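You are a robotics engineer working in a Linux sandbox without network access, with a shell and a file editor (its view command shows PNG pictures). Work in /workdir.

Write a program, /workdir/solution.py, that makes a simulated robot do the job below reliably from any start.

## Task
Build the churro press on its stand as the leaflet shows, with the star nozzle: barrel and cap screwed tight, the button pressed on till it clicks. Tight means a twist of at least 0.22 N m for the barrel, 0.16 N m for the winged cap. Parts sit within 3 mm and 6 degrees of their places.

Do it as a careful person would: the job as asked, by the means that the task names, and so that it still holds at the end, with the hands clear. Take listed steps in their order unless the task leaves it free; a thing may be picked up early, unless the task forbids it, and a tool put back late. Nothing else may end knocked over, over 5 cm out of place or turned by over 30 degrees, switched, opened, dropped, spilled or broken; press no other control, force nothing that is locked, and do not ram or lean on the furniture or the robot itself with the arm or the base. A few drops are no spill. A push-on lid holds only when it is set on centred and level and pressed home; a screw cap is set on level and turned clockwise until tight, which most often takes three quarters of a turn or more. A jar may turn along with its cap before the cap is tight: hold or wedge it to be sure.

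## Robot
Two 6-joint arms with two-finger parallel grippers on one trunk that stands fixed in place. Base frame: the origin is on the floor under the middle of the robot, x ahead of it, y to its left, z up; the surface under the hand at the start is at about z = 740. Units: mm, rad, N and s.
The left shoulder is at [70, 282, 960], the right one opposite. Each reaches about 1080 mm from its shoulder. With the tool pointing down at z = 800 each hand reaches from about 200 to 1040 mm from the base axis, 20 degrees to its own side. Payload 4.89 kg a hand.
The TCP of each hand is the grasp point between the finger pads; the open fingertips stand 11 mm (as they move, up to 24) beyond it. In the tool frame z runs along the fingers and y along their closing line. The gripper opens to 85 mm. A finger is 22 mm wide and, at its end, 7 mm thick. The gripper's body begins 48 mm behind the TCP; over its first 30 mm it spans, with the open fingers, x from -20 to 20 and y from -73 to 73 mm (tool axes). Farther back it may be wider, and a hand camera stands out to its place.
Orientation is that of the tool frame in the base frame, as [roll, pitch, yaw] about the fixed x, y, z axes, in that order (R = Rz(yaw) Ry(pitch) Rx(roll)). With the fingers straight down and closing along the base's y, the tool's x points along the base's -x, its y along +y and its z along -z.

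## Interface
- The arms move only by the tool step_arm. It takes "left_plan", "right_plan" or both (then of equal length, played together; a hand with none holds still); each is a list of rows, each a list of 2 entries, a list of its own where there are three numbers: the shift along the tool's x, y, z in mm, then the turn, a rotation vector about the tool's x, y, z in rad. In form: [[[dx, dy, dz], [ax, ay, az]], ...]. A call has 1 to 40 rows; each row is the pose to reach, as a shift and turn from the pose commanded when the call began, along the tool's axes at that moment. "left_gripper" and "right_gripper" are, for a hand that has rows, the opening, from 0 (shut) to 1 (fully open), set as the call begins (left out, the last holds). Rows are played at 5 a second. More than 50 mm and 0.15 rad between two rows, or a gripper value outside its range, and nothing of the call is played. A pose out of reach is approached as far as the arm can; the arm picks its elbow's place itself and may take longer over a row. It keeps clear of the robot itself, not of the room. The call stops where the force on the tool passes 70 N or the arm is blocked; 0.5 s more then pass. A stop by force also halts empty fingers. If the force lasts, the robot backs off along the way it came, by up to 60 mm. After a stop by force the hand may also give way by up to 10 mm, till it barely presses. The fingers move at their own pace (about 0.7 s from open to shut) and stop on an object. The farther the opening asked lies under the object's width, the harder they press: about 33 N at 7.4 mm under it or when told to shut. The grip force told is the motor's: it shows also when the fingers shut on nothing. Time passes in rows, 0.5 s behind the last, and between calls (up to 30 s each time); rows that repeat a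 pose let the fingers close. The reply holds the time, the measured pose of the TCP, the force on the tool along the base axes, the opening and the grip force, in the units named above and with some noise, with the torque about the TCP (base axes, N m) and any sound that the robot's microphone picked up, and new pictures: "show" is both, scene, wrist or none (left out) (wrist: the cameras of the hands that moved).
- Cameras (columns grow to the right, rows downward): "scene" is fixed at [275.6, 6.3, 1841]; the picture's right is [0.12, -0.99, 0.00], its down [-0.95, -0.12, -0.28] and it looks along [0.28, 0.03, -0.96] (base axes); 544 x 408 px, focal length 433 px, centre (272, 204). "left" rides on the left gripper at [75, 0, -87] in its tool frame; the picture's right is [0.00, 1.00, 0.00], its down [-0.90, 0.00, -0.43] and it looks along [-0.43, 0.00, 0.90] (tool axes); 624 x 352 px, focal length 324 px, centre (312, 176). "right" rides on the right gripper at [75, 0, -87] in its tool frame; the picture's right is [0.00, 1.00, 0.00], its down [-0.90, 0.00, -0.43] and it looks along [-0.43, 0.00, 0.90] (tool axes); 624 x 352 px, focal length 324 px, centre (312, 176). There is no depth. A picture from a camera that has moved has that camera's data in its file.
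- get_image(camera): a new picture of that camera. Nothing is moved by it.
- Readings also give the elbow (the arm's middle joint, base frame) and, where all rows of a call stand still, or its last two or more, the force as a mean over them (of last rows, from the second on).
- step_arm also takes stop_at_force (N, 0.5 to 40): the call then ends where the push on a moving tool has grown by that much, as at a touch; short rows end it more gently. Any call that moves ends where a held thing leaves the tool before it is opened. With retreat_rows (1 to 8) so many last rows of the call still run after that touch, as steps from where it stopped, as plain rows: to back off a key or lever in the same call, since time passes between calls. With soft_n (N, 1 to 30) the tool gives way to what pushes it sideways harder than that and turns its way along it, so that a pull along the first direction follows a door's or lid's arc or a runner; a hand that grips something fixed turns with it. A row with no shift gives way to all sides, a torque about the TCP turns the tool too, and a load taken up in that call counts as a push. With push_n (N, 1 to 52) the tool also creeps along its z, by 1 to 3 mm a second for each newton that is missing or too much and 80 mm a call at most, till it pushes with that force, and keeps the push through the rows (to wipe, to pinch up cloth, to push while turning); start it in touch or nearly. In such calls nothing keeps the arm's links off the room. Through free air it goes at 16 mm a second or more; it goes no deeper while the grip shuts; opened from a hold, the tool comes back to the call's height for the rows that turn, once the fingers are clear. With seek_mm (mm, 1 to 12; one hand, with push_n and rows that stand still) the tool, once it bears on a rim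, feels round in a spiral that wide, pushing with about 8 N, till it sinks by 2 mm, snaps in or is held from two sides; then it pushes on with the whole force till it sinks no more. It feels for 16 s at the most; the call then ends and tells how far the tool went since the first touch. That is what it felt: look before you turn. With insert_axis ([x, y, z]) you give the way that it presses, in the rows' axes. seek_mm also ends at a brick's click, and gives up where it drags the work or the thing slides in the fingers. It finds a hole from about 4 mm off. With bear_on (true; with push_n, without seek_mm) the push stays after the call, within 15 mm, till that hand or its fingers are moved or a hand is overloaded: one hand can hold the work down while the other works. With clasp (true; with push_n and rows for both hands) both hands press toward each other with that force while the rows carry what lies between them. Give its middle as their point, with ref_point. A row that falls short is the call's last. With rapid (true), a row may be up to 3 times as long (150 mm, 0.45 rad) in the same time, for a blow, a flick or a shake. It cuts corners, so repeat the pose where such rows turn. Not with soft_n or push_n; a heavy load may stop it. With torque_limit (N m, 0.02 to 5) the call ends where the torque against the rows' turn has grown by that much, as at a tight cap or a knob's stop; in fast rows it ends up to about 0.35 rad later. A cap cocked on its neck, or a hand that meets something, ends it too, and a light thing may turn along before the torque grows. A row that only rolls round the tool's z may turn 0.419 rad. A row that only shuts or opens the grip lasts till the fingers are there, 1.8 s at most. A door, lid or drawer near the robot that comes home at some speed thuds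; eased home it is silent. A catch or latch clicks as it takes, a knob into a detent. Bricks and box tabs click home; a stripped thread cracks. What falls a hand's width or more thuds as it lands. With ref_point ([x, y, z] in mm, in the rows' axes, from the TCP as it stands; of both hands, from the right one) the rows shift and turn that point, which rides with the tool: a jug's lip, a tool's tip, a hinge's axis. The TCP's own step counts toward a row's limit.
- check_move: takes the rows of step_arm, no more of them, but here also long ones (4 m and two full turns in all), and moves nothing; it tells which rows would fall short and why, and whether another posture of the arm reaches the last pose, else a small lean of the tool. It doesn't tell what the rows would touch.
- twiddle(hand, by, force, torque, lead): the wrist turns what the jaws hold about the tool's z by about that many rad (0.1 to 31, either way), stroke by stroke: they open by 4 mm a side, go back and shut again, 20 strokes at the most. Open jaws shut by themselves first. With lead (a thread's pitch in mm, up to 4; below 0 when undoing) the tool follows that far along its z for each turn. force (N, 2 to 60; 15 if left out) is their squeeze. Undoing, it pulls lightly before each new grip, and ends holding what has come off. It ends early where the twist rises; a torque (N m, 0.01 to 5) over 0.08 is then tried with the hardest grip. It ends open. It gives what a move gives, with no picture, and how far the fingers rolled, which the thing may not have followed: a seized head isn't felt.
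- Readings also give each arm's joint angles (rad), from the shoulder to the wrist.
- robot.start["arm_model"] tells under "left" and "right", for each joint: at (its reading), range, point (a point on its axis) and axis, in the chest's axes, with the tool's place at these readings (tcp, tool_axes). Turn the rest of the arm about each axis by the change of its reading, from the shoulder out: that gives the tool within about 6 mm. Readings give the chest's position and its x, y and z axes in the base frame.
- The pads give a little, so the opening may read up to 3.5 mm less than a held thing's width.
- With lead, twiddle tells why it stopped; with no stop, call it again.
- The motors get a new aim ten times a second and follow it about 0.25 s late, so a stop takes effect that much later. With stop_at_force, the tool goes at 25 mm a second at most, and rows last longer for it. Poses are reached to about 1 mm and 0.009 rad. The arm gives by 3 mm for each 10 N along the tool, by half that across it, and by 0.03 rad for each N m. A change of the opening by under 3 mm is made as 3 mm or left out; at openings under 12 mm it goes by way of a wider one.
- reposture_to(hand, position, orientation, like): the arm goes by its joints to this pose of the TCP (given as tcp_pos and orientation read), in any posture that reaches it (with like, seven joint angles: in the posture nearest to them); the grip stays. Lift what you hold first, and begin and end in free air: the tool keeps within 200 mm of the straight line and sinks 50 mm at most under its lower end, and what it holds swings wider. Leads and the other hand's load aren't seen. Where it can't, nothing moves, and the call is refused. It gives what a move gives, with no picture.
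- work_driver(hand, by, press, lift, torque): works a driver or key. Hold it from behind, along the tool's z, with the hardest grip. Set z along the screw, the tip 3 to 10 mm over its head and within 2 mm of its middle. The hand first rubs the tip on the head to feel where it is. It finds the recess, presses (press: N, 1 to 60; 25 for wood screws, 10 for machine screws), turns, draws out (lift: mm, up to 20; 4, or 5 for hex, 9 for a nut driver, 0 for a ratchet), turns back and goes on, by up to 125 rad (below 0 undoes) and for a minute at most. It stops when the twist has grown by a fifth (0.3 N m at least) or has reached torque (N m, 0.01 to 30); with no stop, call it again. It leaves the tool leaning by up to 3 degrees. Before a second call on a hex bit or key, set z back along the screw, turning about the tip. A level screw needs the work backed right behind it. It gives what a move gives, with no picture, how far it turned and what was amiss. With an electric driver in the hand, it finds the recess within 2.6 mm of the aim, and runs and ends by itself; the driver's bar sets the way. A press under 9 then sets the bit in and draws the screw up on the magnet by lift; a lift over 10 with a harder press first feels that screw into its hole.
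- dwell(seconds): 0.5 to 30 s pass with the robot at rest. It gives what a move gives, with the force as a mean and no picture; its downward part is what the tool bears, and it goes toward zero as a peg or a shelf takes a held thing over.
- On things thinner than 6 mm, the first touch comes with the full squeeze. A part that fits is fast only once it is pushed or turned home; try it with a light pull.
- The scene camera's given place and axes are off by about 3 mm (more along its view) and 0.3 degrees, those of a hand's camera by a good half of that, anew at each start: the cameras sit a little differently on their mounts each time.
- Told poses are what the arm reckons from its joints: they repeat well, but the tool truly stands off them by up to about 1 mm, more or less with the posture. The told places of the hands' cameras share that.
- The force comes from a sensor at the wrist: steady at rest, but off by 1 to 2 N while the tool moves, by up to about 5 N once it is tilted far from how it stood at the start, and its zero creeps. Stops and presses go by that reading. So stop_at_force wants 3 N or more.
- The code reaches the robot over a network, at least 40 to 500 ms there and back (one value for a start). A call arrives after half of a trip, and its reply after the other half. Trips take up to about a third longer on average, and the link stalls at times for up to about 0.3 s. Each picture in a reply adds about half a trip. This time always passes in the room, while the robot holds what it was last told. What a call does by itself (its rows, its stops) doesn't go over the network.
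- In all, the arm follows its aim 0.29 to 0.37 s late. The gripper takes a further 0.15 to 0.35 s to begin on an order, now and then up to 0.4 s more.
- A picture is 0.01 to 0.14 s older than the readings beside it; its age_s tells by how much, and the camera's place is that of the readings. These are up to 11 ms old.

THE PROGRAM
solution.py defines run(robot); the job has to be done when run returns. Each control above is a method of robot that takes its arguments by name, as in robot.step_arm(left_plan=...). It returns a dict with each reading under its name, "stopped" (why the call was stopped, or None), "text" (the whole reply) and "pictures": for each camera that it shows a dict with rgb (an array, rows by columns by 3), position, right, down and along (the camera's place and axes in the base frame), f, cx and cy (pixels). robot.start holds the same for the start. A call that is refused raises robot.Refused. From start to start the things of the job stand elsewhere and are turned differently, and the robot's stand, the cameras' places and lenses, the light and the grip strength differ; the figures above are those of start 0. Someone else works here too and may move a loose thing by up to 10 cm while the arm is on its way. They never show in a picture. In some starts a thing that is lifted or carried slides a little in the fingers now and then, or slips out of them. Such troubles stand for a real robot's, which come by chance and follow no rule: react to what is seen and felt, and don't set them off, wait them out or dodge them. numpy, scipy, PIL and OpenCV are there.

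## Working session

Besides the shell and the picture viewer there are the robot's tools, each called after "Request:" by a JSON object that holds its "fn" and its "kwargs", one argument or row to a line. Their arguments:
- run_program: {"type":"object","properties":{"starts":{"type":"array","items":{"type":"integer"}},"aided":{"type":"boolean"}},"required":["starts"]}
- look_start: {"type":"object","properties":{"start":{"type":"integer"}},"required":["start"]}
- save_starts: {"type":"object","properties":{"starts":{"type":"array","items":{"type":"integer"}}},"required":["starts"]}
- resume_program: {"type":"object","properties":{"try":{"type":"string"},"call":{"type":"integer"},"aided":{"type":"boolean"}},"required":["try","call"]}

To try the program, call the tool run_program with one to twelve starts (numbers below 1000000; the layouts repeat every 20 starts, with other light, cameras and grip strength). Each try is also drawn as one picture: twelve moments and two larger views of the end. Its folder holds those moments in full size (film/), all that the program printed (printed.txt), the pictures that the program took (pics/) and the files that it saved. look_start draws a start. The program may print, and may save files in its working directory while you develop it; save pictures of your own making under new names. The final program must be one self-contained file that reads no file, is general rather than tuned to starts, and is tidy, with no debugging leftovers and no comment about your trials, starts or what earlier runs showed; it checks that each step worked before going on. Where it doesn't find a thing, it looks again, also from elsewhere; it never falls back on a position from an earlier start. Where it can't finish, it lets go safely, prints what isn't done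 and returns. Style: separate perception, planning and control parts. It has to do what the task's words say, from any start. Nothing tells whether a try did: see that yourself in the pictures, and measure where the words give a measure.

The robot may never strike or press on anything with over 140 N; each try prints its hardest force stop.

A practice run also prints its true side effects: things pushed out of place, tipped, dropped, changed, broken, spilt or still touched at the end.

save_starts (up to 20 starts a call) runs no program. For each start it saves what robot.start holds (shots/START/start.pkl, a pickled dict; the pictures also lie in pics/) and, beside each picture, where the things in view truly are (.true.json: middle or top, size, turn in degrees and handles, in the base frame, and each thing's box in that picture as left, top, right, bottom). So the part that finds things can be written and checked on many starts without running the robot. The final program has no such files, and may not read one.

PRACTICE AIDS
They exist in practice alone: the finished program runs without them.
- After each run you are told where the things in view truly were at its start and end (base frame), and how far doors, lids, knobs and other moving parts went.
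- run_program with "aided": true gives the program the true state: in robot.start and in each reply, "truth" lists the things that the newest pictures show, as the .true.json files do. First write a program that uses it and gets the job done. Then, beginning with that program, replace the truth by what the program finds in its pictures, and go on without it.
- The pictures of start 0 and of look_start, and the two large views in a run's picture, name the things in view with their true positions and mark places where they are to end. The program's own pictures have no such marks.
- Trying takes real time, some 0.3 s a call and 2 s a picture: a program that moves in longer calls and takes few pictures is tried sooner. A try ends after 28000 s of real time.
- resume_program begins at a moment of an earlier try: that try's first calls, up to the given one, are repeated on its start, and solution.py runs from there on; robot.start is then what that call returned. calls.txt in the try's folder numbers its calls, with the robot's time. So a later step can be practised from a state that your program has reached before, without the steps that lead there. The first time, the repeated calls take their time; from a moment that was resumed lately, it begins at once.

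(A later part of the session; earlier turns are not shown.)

```bash
cd /workdir && wc -l src/p*.py && cat src/p5_job.py
```

```text
  341 src/p1_shapes.py
  206 src/p2a_view.py
  164 src/p2b_find.py
  175 src/p2c_scene.py
   81 src/p3a_kin.py
  345 src/p3b_plan.py
  127 src/p4_control.py
  360 src/p5_job.py
 1799 total


# ======================================================================================
# The job
# ======================================================================================

THREADS = {BARREL: 15.85, CAP: 12.63}  # how far each thread turns
TIGHT = {BARREL: 0.22, CAP: 0.16}  # the least twists that the task asks for
FIRM = 0.46  # the twist that is aimed at, short of that at which the stand would turn along
PAST_SHOULDER = 26.0  # at this height over its seat, the cap has the plunger's thick rod in its hole
CLICK_FORCE = 20.0


class Failure(Exception):
    """The job can't be finished."""


class Job:
    """Takes the parts one by one, and sees that each is home before it goes on."""
    STEPS = 30  # the most that are spent on one part
    # Where the left hand looks from, as x, y and heading in degrees; the right one mirrors it.
    PARKING = (330, 400, 0)
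    STATIONS = [(350, 200, 0), (560, 200, 0), (770, 200, 0)]
    MORE_STATIONS = [(700, 430, -90), (430, 450, -90), (520, 200, -150), (450, 200, 90), (700, 200, 90)]

    def __init__(self, robot):
        self.arms = {side: Arm(robot, side) for side in ("left", "right")}
        self.scene = Scene()
        self.planner = Planner(self.scene, {side: arm.kinematics for side, arm in self.arms.items()},
                               {side: arm.sight for side, arm in self.arms.items()})
        self.arm = self.arms["right"]  # the one at work; the other is parked
        self.plan = self.in_hand = None  # while a part is held
        self.fastened = set()

    # ---- getting about

    @property
    def load(self):
        return self.plan and (self.plan.part, self.in_hand)

    def go(self, goal, gap=FULL_GAP):
        """Bring the hand to a pose, over everything, with the part that it holds or else so far open."""
        arm, load = self.arm, self.load
        path = self.planner.route(arm.side, arm.aim, goal, arm.gap if load else gap, load)
        if path is None:
            raise Mishap("no way was found for the hand")
        if not load and arm.gap < gap - 3:
            arm.move(path[0], step=45)
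        arm.move(*path, step=30 if load else 45, gap=None if load else gap)

    def go_to_station(self, x, y, heading):
        sign = 1 if self.arm.side == "left" else -1
        self.go(self.planner.station(x, sign * y, sign * heading * DEG))

    def use(self, side):
        if side != self.arm.side:
            self.go_to_station(*self.PARKING)
            self.arm = self.arms[side]

    # ---- looking

    def survey(self):
        """Calibrate both cameras and find everything on the table."""
        views = []
        for side in self.arms:
            self.use(side)
            for station in (self.STATIONS[0], *self.MORE_STATIONS):
                self.go_to_station(*station)
                if self.arm.calibrate():
                    break
            for station in self.STATIONS:
                self.go_to_station(*station)
                views.append(self.arm.look())
        self.scene.take_stock(views)
        self.search(lambda view: self.scene.take_stock([view]), lambda: not self.scene.missing())

    def search(self, study, enough):
        """Study views from all round the table until there are enough."""
        sides = sorted(self.arms, key=lambda side: side != self.arm.side)
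        for stations, side in product((self.STATIONS, self.MORE_STATIONS), sides):
            for station in stations:
                if enough():
                    return
                self.use(side)
                self.go_to_station(*station)
                study(self.arm.look())

    def locate(self, part, near=None):
        """Look where a part should be and, if it isn't there, everywhere."""
        found = []
        if near is None and part in self.scene.poses:
            near = place(self.scene.poses[part], part.middle)
        if near is not None:
            self.go(self.planner.lookout(self.arm.side, near))
            found.append(self.scene.find(part, [self.arm.look()]))
        self.search(lambda view: found.append(self.scene.find(part, [view])), lambda: any(found))
        if not any(found):
            raise Failure(f"the {part.name} is nowhere to be seen")

    def check_hand(self):
        """Look whether the held part has slid in the fingers. Returns the view."""
        part, view = self.plan.part, self.arm.look()
        in_hand = measure_in_hand(part, self.in_hand, view, self.scene.things(part))
        if in_hand is not None:
            self.in_hand = in_hand
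        elif self.plan.into_press:
            raise Mishap("it doesn't lie in the fingers as it should")
        self.scene.poses[part] = view.tool @ self.in_hand
        return view

    # ---- taking and putting down

    def take(self, part, choose):
        """Pick a part up, for the transfer that `choose` plans from where it lies."""
        plan = choose(part, self.scene.poses[part])
        self.use(plan.side if plan else self.planner.nearest_arm(self.scene.poses[part][:3, 3]))
        self.locate(part)
        for _ in range(4):
            expected = self.scene.poses[part]
            plan = choose(part, expected)
            if plan is None:
                raise Mishap("no way was found to take it")
            self.use(plan.side)
            self.planner.failed.append(expected @ plan.grasp)
            self.go(self.planner.viewpoint(plan.side, part, expected @ plan.grasp, plan.hold))
            if not self.scene.find(part, [self.arm.look()]):
                self.locate(part)
            elif alike(part, expected, self.scene.poses[part]):
                self.grasp(plan)
                self.planner.failed.pop()
                return
        raise Mishap("it doesn't lie still")

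    def grasp(self, plan):
        arm, part, pose = self.arm, plan.part, self.scene.poses[plan.part]
        tool = pose @ plan.grasp
        arm.open(plan.hold.opening)
        self.go(self.planner.backed_off(part, pose, tool, plan.hold), plan.hold.opening)
        if arm.touch(tool, force=6, step=5):
            if np.linalg.norm(arm.pose[:3, 3] - tool[:3, 3]) > 2.5:
                raise Mishap("the fingers met something on their way in")
            arm.move(raised(tool, arm.pose[2, 3] + 0.5 - tool[2, 3]))
        arm.shut(plan.hold.width)
        self.plan, self.in_hand = plan, inverse(arm.pose) @ pose
        self.in_hand[1, 3] = inverse(plan.grasp)[1, 3]
        self.scene.fallen.discard(part)
        if not self.is_started():
            arm.heard = ""
            arm.move(raised(arm.aim, 5 if part is STAND else 14), step=10)
            self.check_hand()

    def tool_for(self, pose):
        return pose @ inverse(self.in_hand)

    def release(self):
        """Open the fingers and draw the hand back off the part."""
        arm, part, hold, pose = self.arm, self.plan.part, self.plan.hold, self.arm.pose @ self.in_hand
        self.scene.poses[part], self.plan = pose, None
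        arm.open(hold.opening)
        arm.move(self.planner.backed_off(part, pose, arm.aim, hold), step=15)

    def put_down(self):
        part, goal = self.plan.part, self.plan.goal
        self.go(self.tool_for(raised(goal, 10)))
        self.check_hand()
        self.arm.move(self.tool_for(raised(goal, 5)))
        self.arm.touch(self.tool_for(part.resting(goal, self.scene.table - 4)), force=15 if part is STAND else 4)
        self.release()

    # ---- fitting

    def over_seat(self, height, on=None):
        """The tool pose that holds the part so high over its seat, turned to end as it should."""
        part = self.plan.part
        seat = self.scene.seat(part, on) @ turn(Z * THREADS.get(part, 0))
        return self.tool_for(raised(like(seat, self.plan.goal, part.period if part in KEYED else 0), height))

    def over_press(self, clearance):
        """The tool pose that holds the part so far above the topmost thing that it has to pass."""
        part = self.plan.part
        return self.over_seat(self.scene.top() + clearance - self.scene.seat(part)[2, 3], PLUNGER if part is CAP else None)

    def line_up(self):
        """Bring the held part right over the press, measuring both from close by."""
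        self.go(self.planner.beside(self.arm.side, self.over_press(Planner.HOVER), self.arm.gap, self.load))
        if not self.scene.measure_press(self.check_hand()):
            self.go(self.planner.lookout(self.arm.side, self.scene.poses[STAND][:3, 3]))
            self.scene.find(STAND, [self.check_hand()])
            raise Mishap("the press isn't where it was")
        self.arm.move(self.over_press(Planner.HOVER), self.over_press(10), step=15)
        self.check_hand()
        self.arm.move(self.over_press(5))

    def height(self):
        """Of the held part over its seat."""
        return (self.arm.pose @ self.in_hand)[2, 3] - self.scene.seat(self.plan.part)[2, 3]

    def sink(self, height, beyond):
        """Let the held part down to a height, or a little beyond, feeling for the opening at a rim."""
        for attempt in range(2):
            if attempt:
                self.arm.push(8, seek=3 + self.plan.mishaps)
            met = self.arm.touch(raised(self.arm.aim, height - beyond - self.height()))
            if self.height() < height + 3.5 and (met or not beyond):
                return
        raise Mishap("it doesn't go in")

    def lower(self):
        """Let the held part down into the press until it bears, or the fingers do."""
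        part, entry = self.plan.part, FITTING[self.plan.part][1]
        if part in (STAR, SEAL):
            entry = self.height() + self.scene.top() - place(self.arm.pose, Z * fingertip(self.arm.gap))[2]
        if part is CAP:
            self.sink(PAST_SHOULDER, 0)
            self.arm.move(self.over_seat(PAST_SHOULDER - 5))
        self.sink(entry, 8)

    def is_started(self):
        """Whether the held part sits on the start of its thread or catch, or deeper."""
        part = self.plan.part
        return part in (*THREADS, BUTTON) and self.scene.sits(part, self.arm.pose @ self.in_hand, FITTING[part][1] + 2.5)

    def set_in(self):
        """Lower the held part into the press, fasten it if it needs that, let go and look."""
        part = self.plan.part
        if not self.is_started():
            self.line_up()
            self.lower()
        if part in THREADS:
            self.screw_tight()
        if part is BUTTON:
            self.click()
        tool = self.arm.aim
        self.release()
        self.inspect(part, tool)

    def screw_tight(self):
        """Turn stroke by stroke, slowly near the end, until the hand at rest feels a twist well over the least."""
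        arm, part = self.arm, self.plan.part
        axis, whole = self.scene.seat(part)[:3, 3], THREADS[part]
        start, zero, turned, twists = self.height(), arm.steady_twisting(), 0.0, [0.0]
        while twists[-1] < FIRM:
            slipping = max(twists) > 0.15 and np.argmax(twists) < len(twists) - 18
            if slipping and sorted(twists)[-2] > TIGHT[part] + 0.06:
                break
            if turned > 2 * np.pi and start - self.height() < 1.2:
                arm.move(raised(arm.aim, 20), step=5)
                raise Mishap("its thread doesn't take")
            if turned > whole + 2 * np.pi:
                raise Failure(f"the {part.name} turns without getting tight")
            room, left = self.planner.room_to_turn(arm.side, part, arm.aim, -1), whole - turned
            if room < 10 * DEG:
                self.regrip(axis)
            elif slipping:
                turned += arm.screw(axis, min(0.6, room), 0.03, push_n=4, torque_limit=0.15)
            elif arm.reply["stopped"] or twists[-1] > 0.09:
                turned += arm.screw(axis, 0.015, 0.02)
            else:
                angle, step = (left - 0.4, 0.14) if left > 0.5 else (0.6, 0.015)
                turned += arm.screw(axis, min(angle, room), step, push_n=4, torque_limit=0.15)
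            twists = twists[:1 if slipping else None] + [arm.twisting - zero]
        self.fastened.add(part)

    def regrip(self, axis):
        """Let go, turn the hand back as far as there is room, and take hold again."""
        arm, part, hold, pose = self.arm, self.plan.part, self.plan.hold, self.arm.pose @ self.in_hand
        arm.open(hold.opening)
        arm.move(raised(arm.aim, 14 if part is CAP else 1))
        room = self.planner.room_to_turn(arm.side, part, arm.aim, 1)
        back = (room + 0.01) // (hold.step * DEG) * hold.step * DEG
        if not back:
            raise Mishap("there is no room to turn it")
        arm.screw(axis, -back, 0.14)
        z = max((pose @ self.plan.grasp)[2, 3], self.scene.top() - PALM + 4)
        arm.move(upright([*axis[:2], z], yaw_of(arm.aim) + np.pi) @ turn(Y * np.pi), step=8)
        arm.shut(hold.width)
        self.in_hand = inverse(arm.pose) @ upright([*axis[:2], pose[2, 3]], yaw_of(pose))

    def click(self):
        """Press the held button on, harder if need be, until its catch has been heard."""
        for force in (CLICK_FORCE, 1.6 * CLICK_FORCE):
            self.arm.push(force)
            if "snap" in self.arm.heard or "click" in self.arm.heard:
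                self.fastened.add(BUTTON)
                return

    def inspect(self, part, tool):
        """See how a part sits that the tool has let go of on the press."""
        arm, scene = self.arm, self.scene
        arm.move(self.planner.viewpoint(arm.side, part, tool, FITTING[part][0]))
        arm.open(FULL_GAP)
        if not scene.measure_on_press(part, arm.look(), (0, FITTING[part][1] / 2)):
            scene.fallen.add(part)
            self.locate(part)

    def is_home(self, part):
        return self.scene.sits(part, self.scene.poses[part], 2.5) and (part in self.fastened or part not in (*THREADS, BUTTON))

    # ---- the whole

    def work(self, part, done, choose):
        """Take and place a part, and recover from mishaps, until it is as it should be."""
        for _ in range(self.STEPS):
            try:
                if self.plan and not self.arm.held_width:
                    self.retrieve()
                elif self.plan and self.plan.mishaps > 3:
                    self.plan = self.planner.way_out(self.plan, self.in_hand)
                elif self.plan:
                    (self.set_in if self.plan.into_press else self.put_down)()
                elif part not in self.scene.poses:
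                    self.locate(part)
                elif done():
                    return
                else:
                    self.take(part, choose)
            except Mishap as mishap:
                print(f"{part.name}: {mishap}")
                if self.plan:
                    self.plan.mishaps += 1
        raise Failure(f"the {part.name} couldn't be put in place")

    def retrieve(self):
        """Look for the part that has left the fingers."""
        part, self.plan = self.plan.part, None
        spot = place(self.arm.pose @ self.in_hand, part.middle)
        del self.scene.poses[part]
        self.scene.fallen.add(part)
        self.arm.wait(2)
        self.locate(part, spot)

    def build(self):
        scene, planner = self.scene, self.planner
        self.survey()
        self.work(STAND, lambda: planner.builders(scene.poses[STAND][:3, 3]), planner.stand_move)
        for part in PRESS[1:]:
            self.work(part, lambda: self.is_home(part), planner.next_move)
            scene.build_in(part)
        self.go_to_station(*self.PARKING)

    def let_go(self):
        """Put down what is held, and bring the hand clear, as far as that can be done."""
        with suppress(Mishap):
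            if self.plan and self.arm.held_width and not self.is_started():
                self.plan = self.planner.way_out(self.plan, self.in_hand)
                self.put_down()
        with suppress(Mishap):
            if self.plan:
                self.release()
            self.go_to_station(*self.PARKING)


def run(robot):
    job = Job(robot)
    try:
        job.build()
        print("The churro press is built.")
    except (Failure, Mishap) as trouble:
        print(f"Stopped, because {trouble}. Not done:", ", ".join(p.name for p in PRESS if p not in job.scene.built))
        job.let_go()
```

```bash
cd /workdir && cat src/p2c_scene.py && cat dev/sub.py && cat dev/log.py && cat mk.sh
```

```text
def like(pose, earlier, period):
    """The pose, spun by whole periods (by any angle, for period 0) to be nearest to an earlier one."""
    if pose[:3, 2] @ earlier[:3, 2] < 0.95:
        return pose
    spin = yaw_of(inverse(pose) @ earlier)
    return pose @ turn(Z * (spin - (wrap(spin, period) if period else 0)))


class Scene:
    """Where each thing was last seen, and which parts the press has so far."""
    SEARCH_ORDER = (LEAFLET, STAND, STAR, ROUND_NOZZLE, SQUARE_NOZZLE, CAP, RING, HANDLE, BARREL, PLUNGER, BUTTON, SEAL)
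    SEEN = 0.2  # the least agreement that counts as a sighting

    def __init__(self):
        self.table = TABLE_GUESS
        self.poses, self.built = {}, [STAND]
        self.fallen = set()  # the parts that may lie any way

    def things(self, *but):
        return [(part, pose) for part, pose in self.poses.items() if part not in but]

    def missing(self):
        return [part for part in self.SEARCH_ORDER if part not in self.poses]

    def riders(self, stand):
        """The parts that are built on the stand, were it in this pose."""
        return [(part, stand @ inverse(self.poses[STAND]) @ self.poses[part]) for part in self.built[1:]]

    def note(self, part, pose):
        """Record a pose. What is built on the stand goes along with it."""
        if part in self.poses:
            pose = like(pose, self.poses[part], part.period)
            self.poses.update(self.riders(pose) if part is STAND else ())
        self.poses[part] = pose

    def find(self, part, views):
        """Look for a part anywhere in the views."""
        if part is STAND:
            return self.find_stand(views)
        others, guesses = self.things(part), [self.grounded(part, self.poses[part])] if part in self.poses else []
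        setting = views, others, self.table
        pose, score, merit = likeliest(part, candidates(part, *setting, guesses), *setting)
        if part in self.fallen:
            leaning = likeliest(part, candidates(part, *setting, guesses, propped=True), *setting)
            pose, score = leaning[:2] if leaning[2] > merit + 0.05 else (pose, score)
        if score < self.SEEN:
            return False
        self.note(part, pose)
        if part is SEAL and SEAL_REST not in self.poses and self.find_rest(views):
            self.find(SEAL, views)
        return True

    def grounded(self, part, pose):
        """The pose, set right on the table if it is nearly there."""
        on_table = part.resting(pose, self.table)
        return on_table if abs(on_table[2, 3] - pose[2, 3]) < 4 else pose

    def find_stand(self, views):
        """Look for the stand, much of which is hidden once parts are built on it."""
        others, known = self.things(*self.built), self.poses.get(STAND)
        setting = views, others, self.table
        pose = likeliest(STAND, candidates(STAND, *setting, [] if known is None else [known], least=0.05), *setting)[0]
        if pose is None:
            return False
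        others += self.riders(pose)
        pose = settle(STAND, pose, views, others)
        if joint_agreement(STAND, pose, views, others) < self.SEEN:
            return False
        self.note(STAND, pose)
        if known is None or not alike(STAND, pose, known):
            self.read_lettering(views)
        return True

    def take_stock(self, views):
        """Look for everything whose place isn't known."""
        for part in self.missing():
            self.find(part, views)

    def find_rest(self, views):
        """Look for the wooden rest under the seal."""
        others, spot = self.things(SEAL), [*self.poses[SEAL][:2, 3], self.table]
        poses = [settle(SEAL_REST, upright(spot, yaw), views, others) for yaw in np.arange(12) * 15 * DEG]
        pose, score, _ = likeliest(SEAL_REST, poses, views, others, self.table)
        if score > self.SEEN / 2:
            self.poses[SEAL_REST] = pose
        return SEAL_REST in self.poses

    def read_lettering(self, views):
        """Turn the stand's frame so that its x runs along the white lettering on it."""
        strip = np.array(list(product(np.arange(-24, 25, 2), np.arange(-60, -49, 2), [16.1])))

        def brightness(pose):
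            points = place(pose, strip)
            greys = [v.at(v.light, v.project(points))[v.shows(points, self.things())] for v in views]
            return np.concatenate([*greys, [0]]).mean()

        self.poses[STAND] = max((self.poses[STAND] @ turn(Z * k * STAND.period) for k in range(6)), key=brightness)

    def axis(self, part):
        """Where a part of the press stands, within the play that it has."""
        centre = self.poses[STAND][:2, 3]
        offset = self.poses[part][:2, 3] - centre
        return centre + offset / max(1, np.linalg.norm(offset) / (1.8 if part is PLUNGER else 1.2))

    def seat(self, part, on=None):
        """Where a part belongs. Cap and handle lie along the lettering, as in the leaflet."""
        base, guide = self.poses[STAND], self.poses[CAP if part is HANDLE else STAND]
        return upright([*self.axis(on or GOES_ON[part]), base[2, 3] + SEAT[part]], yaw_of(guide))

    def build_in(self, part):
        """Count a part as built, and so as standing level on its seat."""
        pose = self.poses[part]
        self.poses[part] = upright([*place(pose, part.middle)[:2], self.seat(part)[2, 3]], yaw_of(pose))
        self.built.append(part)

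    def top(self):
        """The height of the press so far."""
        return self.poses[STAND][2, 3] + max(SEAT[part] + part.height for part in self.built)

    def measure_press(self, view):
        """Measure closely where the stand is, and then what of the press shows on top."""
        for part in (STAND, *(part for part in self.built[1:] if part in GOES_ON.values() or part in KEYED)):
            others = self.things(part)
            slack = (10, 10, 2.0, 0.002, 0.002, 0.2) if part is STAND else (3, 3, 0.02, 3e-4, 3e-4, 0.1)
            pose = settle(part, self.poses[part], [view], others, slack, 10 if part is STAND else 2)
            if agreement(part, pose, view, others)[0] > self.SEEN:
                self.note(part, pose)
            elif part is STAND:
                return False
        return True

    def measure_on_press(self, part, view, heights):
        """Look for a part that was set on the press, at about one of these heights over its seat."""
        others, seat = self.things(part), self.seat(part)
        spin = turn(Z * (yaw_of(self.poses[part]) - yaw_of(seat)))
        freedoms = np.diag([4, 4, 0, 0, 0, 0.15 * (part.period > 0)])[[0, 1, 5]]
        starts = [vote(part, raised(seat, height) @ spin, [view], others, freedoms) for height in heights]
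        poses = [fit(part, start, [view], (3, 3, 2, 0.03, 0.03, 0.3), others) for start in starts]
        pose, score = max(((p, agreement(part, p, view, others)[0]) for p in poses), key=lambda pair: pair[1])
        if score > self.SEEN:
            self.poses[part] = pose
        return score > self.SEEN

    def sits(self, part, pose, height):
        """Whether a pose has the part upright on its axis, and at most so high over its seat."""
        offset = place(pose, part.middle) - place(self.seat(part), part.middle)
        return (np.hypot(offset[0], offset[1]) < 2.3 + part.height / 100 and -3 < offset[2] < height
                and tilt_of(pose) < 5 * DEG)


def measure_in_hand(part, in_hand, view, others):
    """The pose of a held part in the tool frame, or None if it isn't about where it was.

    What a picture tells less well, its depth and a flat part's tilt, stays as given unless it has plainly slid.
    """
    axes, pose, long = view.tool[:3, :3], view.tool @ in_hand, part.height > 100
    lever = np.cross(axes[:, 1], place(pose, part.middle) - view.tool[:3, 3] - 12 * axes[:, 2])
    level = unit(np.cross(axes[:, 1], Z))
    down = np.cross(axes[:, 1], level)
    slides = [np.r_[4 * level, 0, 0, 0], np.r_[9 * down, 0, 0, 0]]
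    turns = [0.12 * np.r_[lever, axes[:, 1]]] + [np.r_[0, 0, 0, 0.2 * pose[:3, 2]]] * (part.period > 0)
    starts = [pose] + [vote(part, shift(down * sunk) @ pose, [view], others, [*slides, turning], 24)
                       for turning in turns for sunk in ((0, 14, 28) if long and tilt_of(pose) < 0.3 else (0,))]
    poses = [fit(part, start, [view], (3, 1, 3, 0.01, 0.05, 0.03), others, axes=axes) for start in starts]
    found, score = max(((p, agreement(part, p, view, others)[0]) for p in poses), key=lambda pair: pair[1])
    if score < Scene.SEEN:
        return None
    pose, ends = like(pose, found, 0), np.outer([0, part.height], Z)
    steady = fit(part, pose, [view], (0.5, 0.5, 0.01, *((0.003, 0.01) if long else (1e-4, 1e-4)), 0.03), others, axes=axes)
    lift = np.abs((found[2, :3] - pose[2, :3]) @ part.corners.T).max()
    moved = np.linalg.norm(place(found, ends) - place(pose, ends), axis=1).max() + lift > 1.4 + part.radius / 50
    slid = moved and score > agreement(part, steady, view, others)[0] + 0.07
    return inverse(view.tool) @ (found if slid else steady)
def sub(f,a,b,n=1):
    f='/workdir/'+f if not f.startswith('/') else f
    s=open(f).read(); assert s.count(a)>=1,(f,a); open(f,'w').write(s.replace(a,b) if n==0 else s.replace(a,b,n))
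def between(f,a,b,new):
    f='/workdir/'+f if not f.startswith('/') else f
    s=open(f).read(); i=s.index(a); j=s.index(b,i+1) if b else len(s); open(f,'w').write(s[:i]+new+s[j:])
P1,P2A,P2B,P2C,P3A,P3B,P4,P5,LOG='src/p1_shapes.py','src/p2a_view.py','src/p2b_find.py','src/p2c_scene.py','src/p3a_kin.py','src/p3b_plan.py','src/p4_control.py','src/p5_job.py','dev/log.py'


# ---- dev logging
import time as _time, pickle as _pickle, traceback as _tb
np.set_printoptions(precision=1, suppress=True, linewidth=200)
NAMES = {'churro press stand': STAND, 'nozzle ring': RING, 'star nozzle': STAR, 'white seal': SEAL, 'barrel': BARREL, 'plunger': PLUNGER,
         'winged cap': CAP, 'wooden handle': HANDLE, 'black button': BUTTON, 'seal rest': SEAL_REST, 'round nozzle': ROUND_NOZZLE, 'square nozzle': SQUARE_NOZZLE}
G = dict(n=0, pics=0, truth={}, job=None, t=0, shots=[], moved={})
_print = print; G['log'] = []
def print(*a): G['log'].append(' '.join(map(str, a)))
def _say(*a): print(f"[{G['n']} p{G['pics']} t{G['t']:.0f}]", *a)
def _err(part, pose):
    t = G['truth'].get(part)
    if not t: return ''
    return f"err{place(pose, part.middle) - t['centre']} tilt{np.degrees(tilt_of(pose)):.0f}/{t['tilt']}"
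class _Robot:
    def __init__(s, r): s.r = r; s.start = r.start; s.Refused = r.Refused
    def __getattr__(s, k):
        f = getattr(s.r, k)
        def call(**kw):
            if G['n'] > 700: raise RuntimeError('too many calls')
            o = f(**kw); G['n'] += 1; G['t'] = o.get('t', G['t'])
            if o.get('pictures'):
                G['pics'] += 1
                job = G['job']
                for t in o.get('truth') or []:
                    p = NAMES.get(t['name'])
                    if not p: continue
                    old = G['truth'].get(p)
                    if old and p is not G.get('part') and p not in job.scene.built[1:] and np.linalg.norm(np.subtract(old['centre'], t['centre'])) > 4: _say('  OTHER MOVED', p.name, old['centre'], t['centre'])
                    G['truth'][p] = t
            x = o['text'].partition('heard')[2].split('\n')[0]
            st = (o['stopped'] or '').split(';')[0]
            if x or (st and 'as was asked' not in st and 'amount asked' not in st) or 'seek_mm' in kw:
                _say('  !', st, x, ' | '.join(l for l in o['text'].split('\n') if 'first touch' in l)[-30:] if 'seek_mm' in kw else '')
            return o
        return call
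def _wrap(cls, name, after):
    f = getattr(cls, name) if isinstance(cls, type) else globals()[name]
    def g(*a, **k):
        t0 = _time.process_time(); r = f(*a, **k); G['dt'] = _time.process_time() - t0
        after(r, *a, **k); return r
    if isinstance(cls, type): setattr(cls, name, g)
    else: globals()[name] = g
def _keep(kind, part, views, **kw):
    G['shots'].append(dict(kind=kind, part=part.name, n=G['n'], pics=[v.number for v in views], truth=G['truth'].get(part), **kw))
_look = Arm.look
def _look2(s):
    v = _look(s); v.number = G['pics']
    G.setdefault('views', {})[v.number] = dict(pic={**s.reply['pictures'][s.side], 'rgb': cv2.imencode('.png', s.reply['pictures'][s.side]['rgb'])[1]}, mount=s.mount, tool=s.pose, gap=s.gap,
        things={p.name: q for p, q in G['job'].scene.poses.items()}, built=[p.name for p in G['job'].scene.built], truth=s.reply.get('truth'), table=G['job'].scene.table,
        part=G['part'].name if G.get('part') else None, in_hand=G['job'].in_hand if G['job'].plan else None)
    return v
Arm.look = _look2
def _sc(s, part, view, held=()): return agreement(part, s.poses[part], view, [*s.things(part), *held])[0] if part in s.poses else -1
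_wrap(Scene, 'find', lambda r, s, part, views: len(views) == 1 and _say(' find', part.name, r, f"{_sc(s, part, views[0]):.2f}", _err(part, s.poses[part]) if r else '', f"{G['dt']:.1f}s"))
_wrap(Scene, 'take_stock', lambda r, s, views: _say('stock missing', [p.name for p in s.missing()], 'rest' if SEAL_REST in s.poses else 'NOREST', f"{G['dt']:.1f}s",
      [(p.name, _err(p, q)) for p, q in s.poses.items() if p in G['truth'] and np.linalg.norm(place(q, p.middle) - G['truth'][p]['centre']) > 6],
      'standyaw', round(np.degrees(yaw_of(s.poses[STAND]))) if STAND in s.poses else None, G['truth'].get(STAND, {}).get('yaw')))
_wrap(Scene, 'measure_press', lambda r, s, view: _say(' base', r, f"{_sc(s, STAND, view):.2f} {_err(STAND, s.poses[STAND])}", *[f"| {p.name[-6:]} {_sc(s, p, view):.2f} {s.poses[p][:2, 3] - s.poses[STAND][:2, 3]}" for p in s.built[1:] if p not in (STAR, SEAL)]))
_wrap(Scene, 'measure_on_press', lambda r, s, part, view, h: _say(' seated', part.name, r, f"{_sc(s, part, view):.2f}", s.poses[part][:3, 3] - s.seat(part)[:3, 3] if r else '', _err(part, s.poses[part]) if r else ''))
def _ih(r, part, in_hand, view, others):
    if r is None: return _say(' hand NONE')
    d = r @ inverse(in_hand)
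    _say(' hand' if abs(r[2, 3] - in_hand[2, 3]) < 0.3 and np.abs(rotvec_of(d)[:2]).max() < 0.004 else ' hand SLID', f"{agreement(part, view.tool @ r, view, others)[0]:.2f}", 'd', r[:3, 3] - in_hand[:3, 3], np.degrees(rotvec_of(d)), _err(part, view.tool @ r))
_wrap(None, 'measure_in_hand', _ih)
def _pl(r, s, part, pose, *a):
    if not a: _say(' plan', r and (r.side, r.into_press, 'lean%.0f/%.0f' % tuple(np.degrees(np.arccos(-(q @ r.grasp)[2, 2].clip(-1, 1))) for q in (pose, r.goal)), 'tilt%.0f>%.0f' % (np.degrees(tilt_of(pose)), np.degrees(tilt_of(r.goal))), r.goal[:3, 3]), f"{_time.process_time() - G['t0']:.1f}s")
_nm = Planner.next_move
def _nm2(s, part, pose, *a):
    if not a: G['t0'] = _time.process_time()
    r = _nm(s, part, pose, *a); _pl(r, s, part, pose, *a); return r
Planner.next_move = _nm2
_wrap(Arm, 'shut', lambda r, s, w: _say(' shut', s.gap, s.reply[s.side + '_grasp_force']))
_wrap(Arm, 'touch', lambda r, s, goal, **k: G['job'].plan and _say(' touch', r, 'h%.1f' % G['job'].height() if G['job'].plan.into_press else 'z%.1f' % (s.pose @ G['job'].in_hand)[2, 3], np.array(s.reply[s.side + '_wrist_force'])))
_wrap(Arm, 'screw', lambda r, s, axis, angle, step, **k: angle > 0 and _say(' screw %.2f/%.2f' % (r, angle), 'M', s.twisting, 'h%.1f' % G['job'].height(), np.array(s.reply[s.side + '_wrist_force']), 'STOP' if s.reply['stopped'] else ''))
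_wrap(Arm, 'push', lambda r, s, *a, **k: G['job'].plan and _say(' push', a, k, s.bearing, 'h%.1f' % G['job'].height()))
_wrap(Arm, 'calibrate', lambda r, s: r or _say('CALIBRATION FAILED', s.side))
_move = Arm.move
def _move2(s, *goals, **k):
    try: return _move(s, *goals, **k)
    except Mishap as m:
        if 'get where' in str(m):
            _say('SHORT', s.side, 'goal', goals[-1][:3, 3], (goals[-1][:3, 2] * 100).round(), 'twist', np.degrees(s.kinematics.twist(goals[-1])).round(), 'at', s.pose[:3, 3], 'q', np.degrees(s.reply[s.side + '_joint angles']), 'elbow', s.reply[s.side + '_elbow'], '|', ' / '.join(l for l in s.reply['text'].split('\n') if not l.startswith(('left', 'right', 'chest', 't:')))[:400])
            G['short'] = G.get('short', 0) + 1
            if G['short'] > 4: raise RuntimeError('often short')
        raise
Arm.move = _move2
_work = Job.work
def _work2(s, part, *a): G['part'] = part; _say('==', part.name); return _work(s, part, *a)
Job.work = _work2
_init = Job.__init__
def _init2(s, robot): G['job'] = s; _init(s, robot)
Job.__init__ = _init2
_run = run
def run(robot):
    try: _run(_Robot(robot))
    except Exception: print(_tb.format_exc()); G['exc'] = _tb.format_exc().strip().split('\n')[-1]
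    _pickle.dump(G.get('views'), open('views.pkl', 'wb'))
    _say('END', 'built', len(G['job'].scene.built), 'cpu %.0f' % _time.process_time(), G.get('exc', ''))
    with open('log.txt', 'w') as f: f.write('\n'.join(G['log']) + '\n')
    _print('\n'.join(l[:110] for l in G['log'] if not l.startswith(('[', 'Traceback', 'The churro')) or 'END' in l)[-260:])
#!/bin/bash
# mk.sh [final]: assemble solution.py
cd /workdir
if [ "$1" = final ]; then cat src/p*.py > solution.py; else cat src/p*.py dev/log.py $1 > solution.py; fi
python3 -c "import ast;ast.parse(open('solution.py').read())" && wc -l solution.py
```

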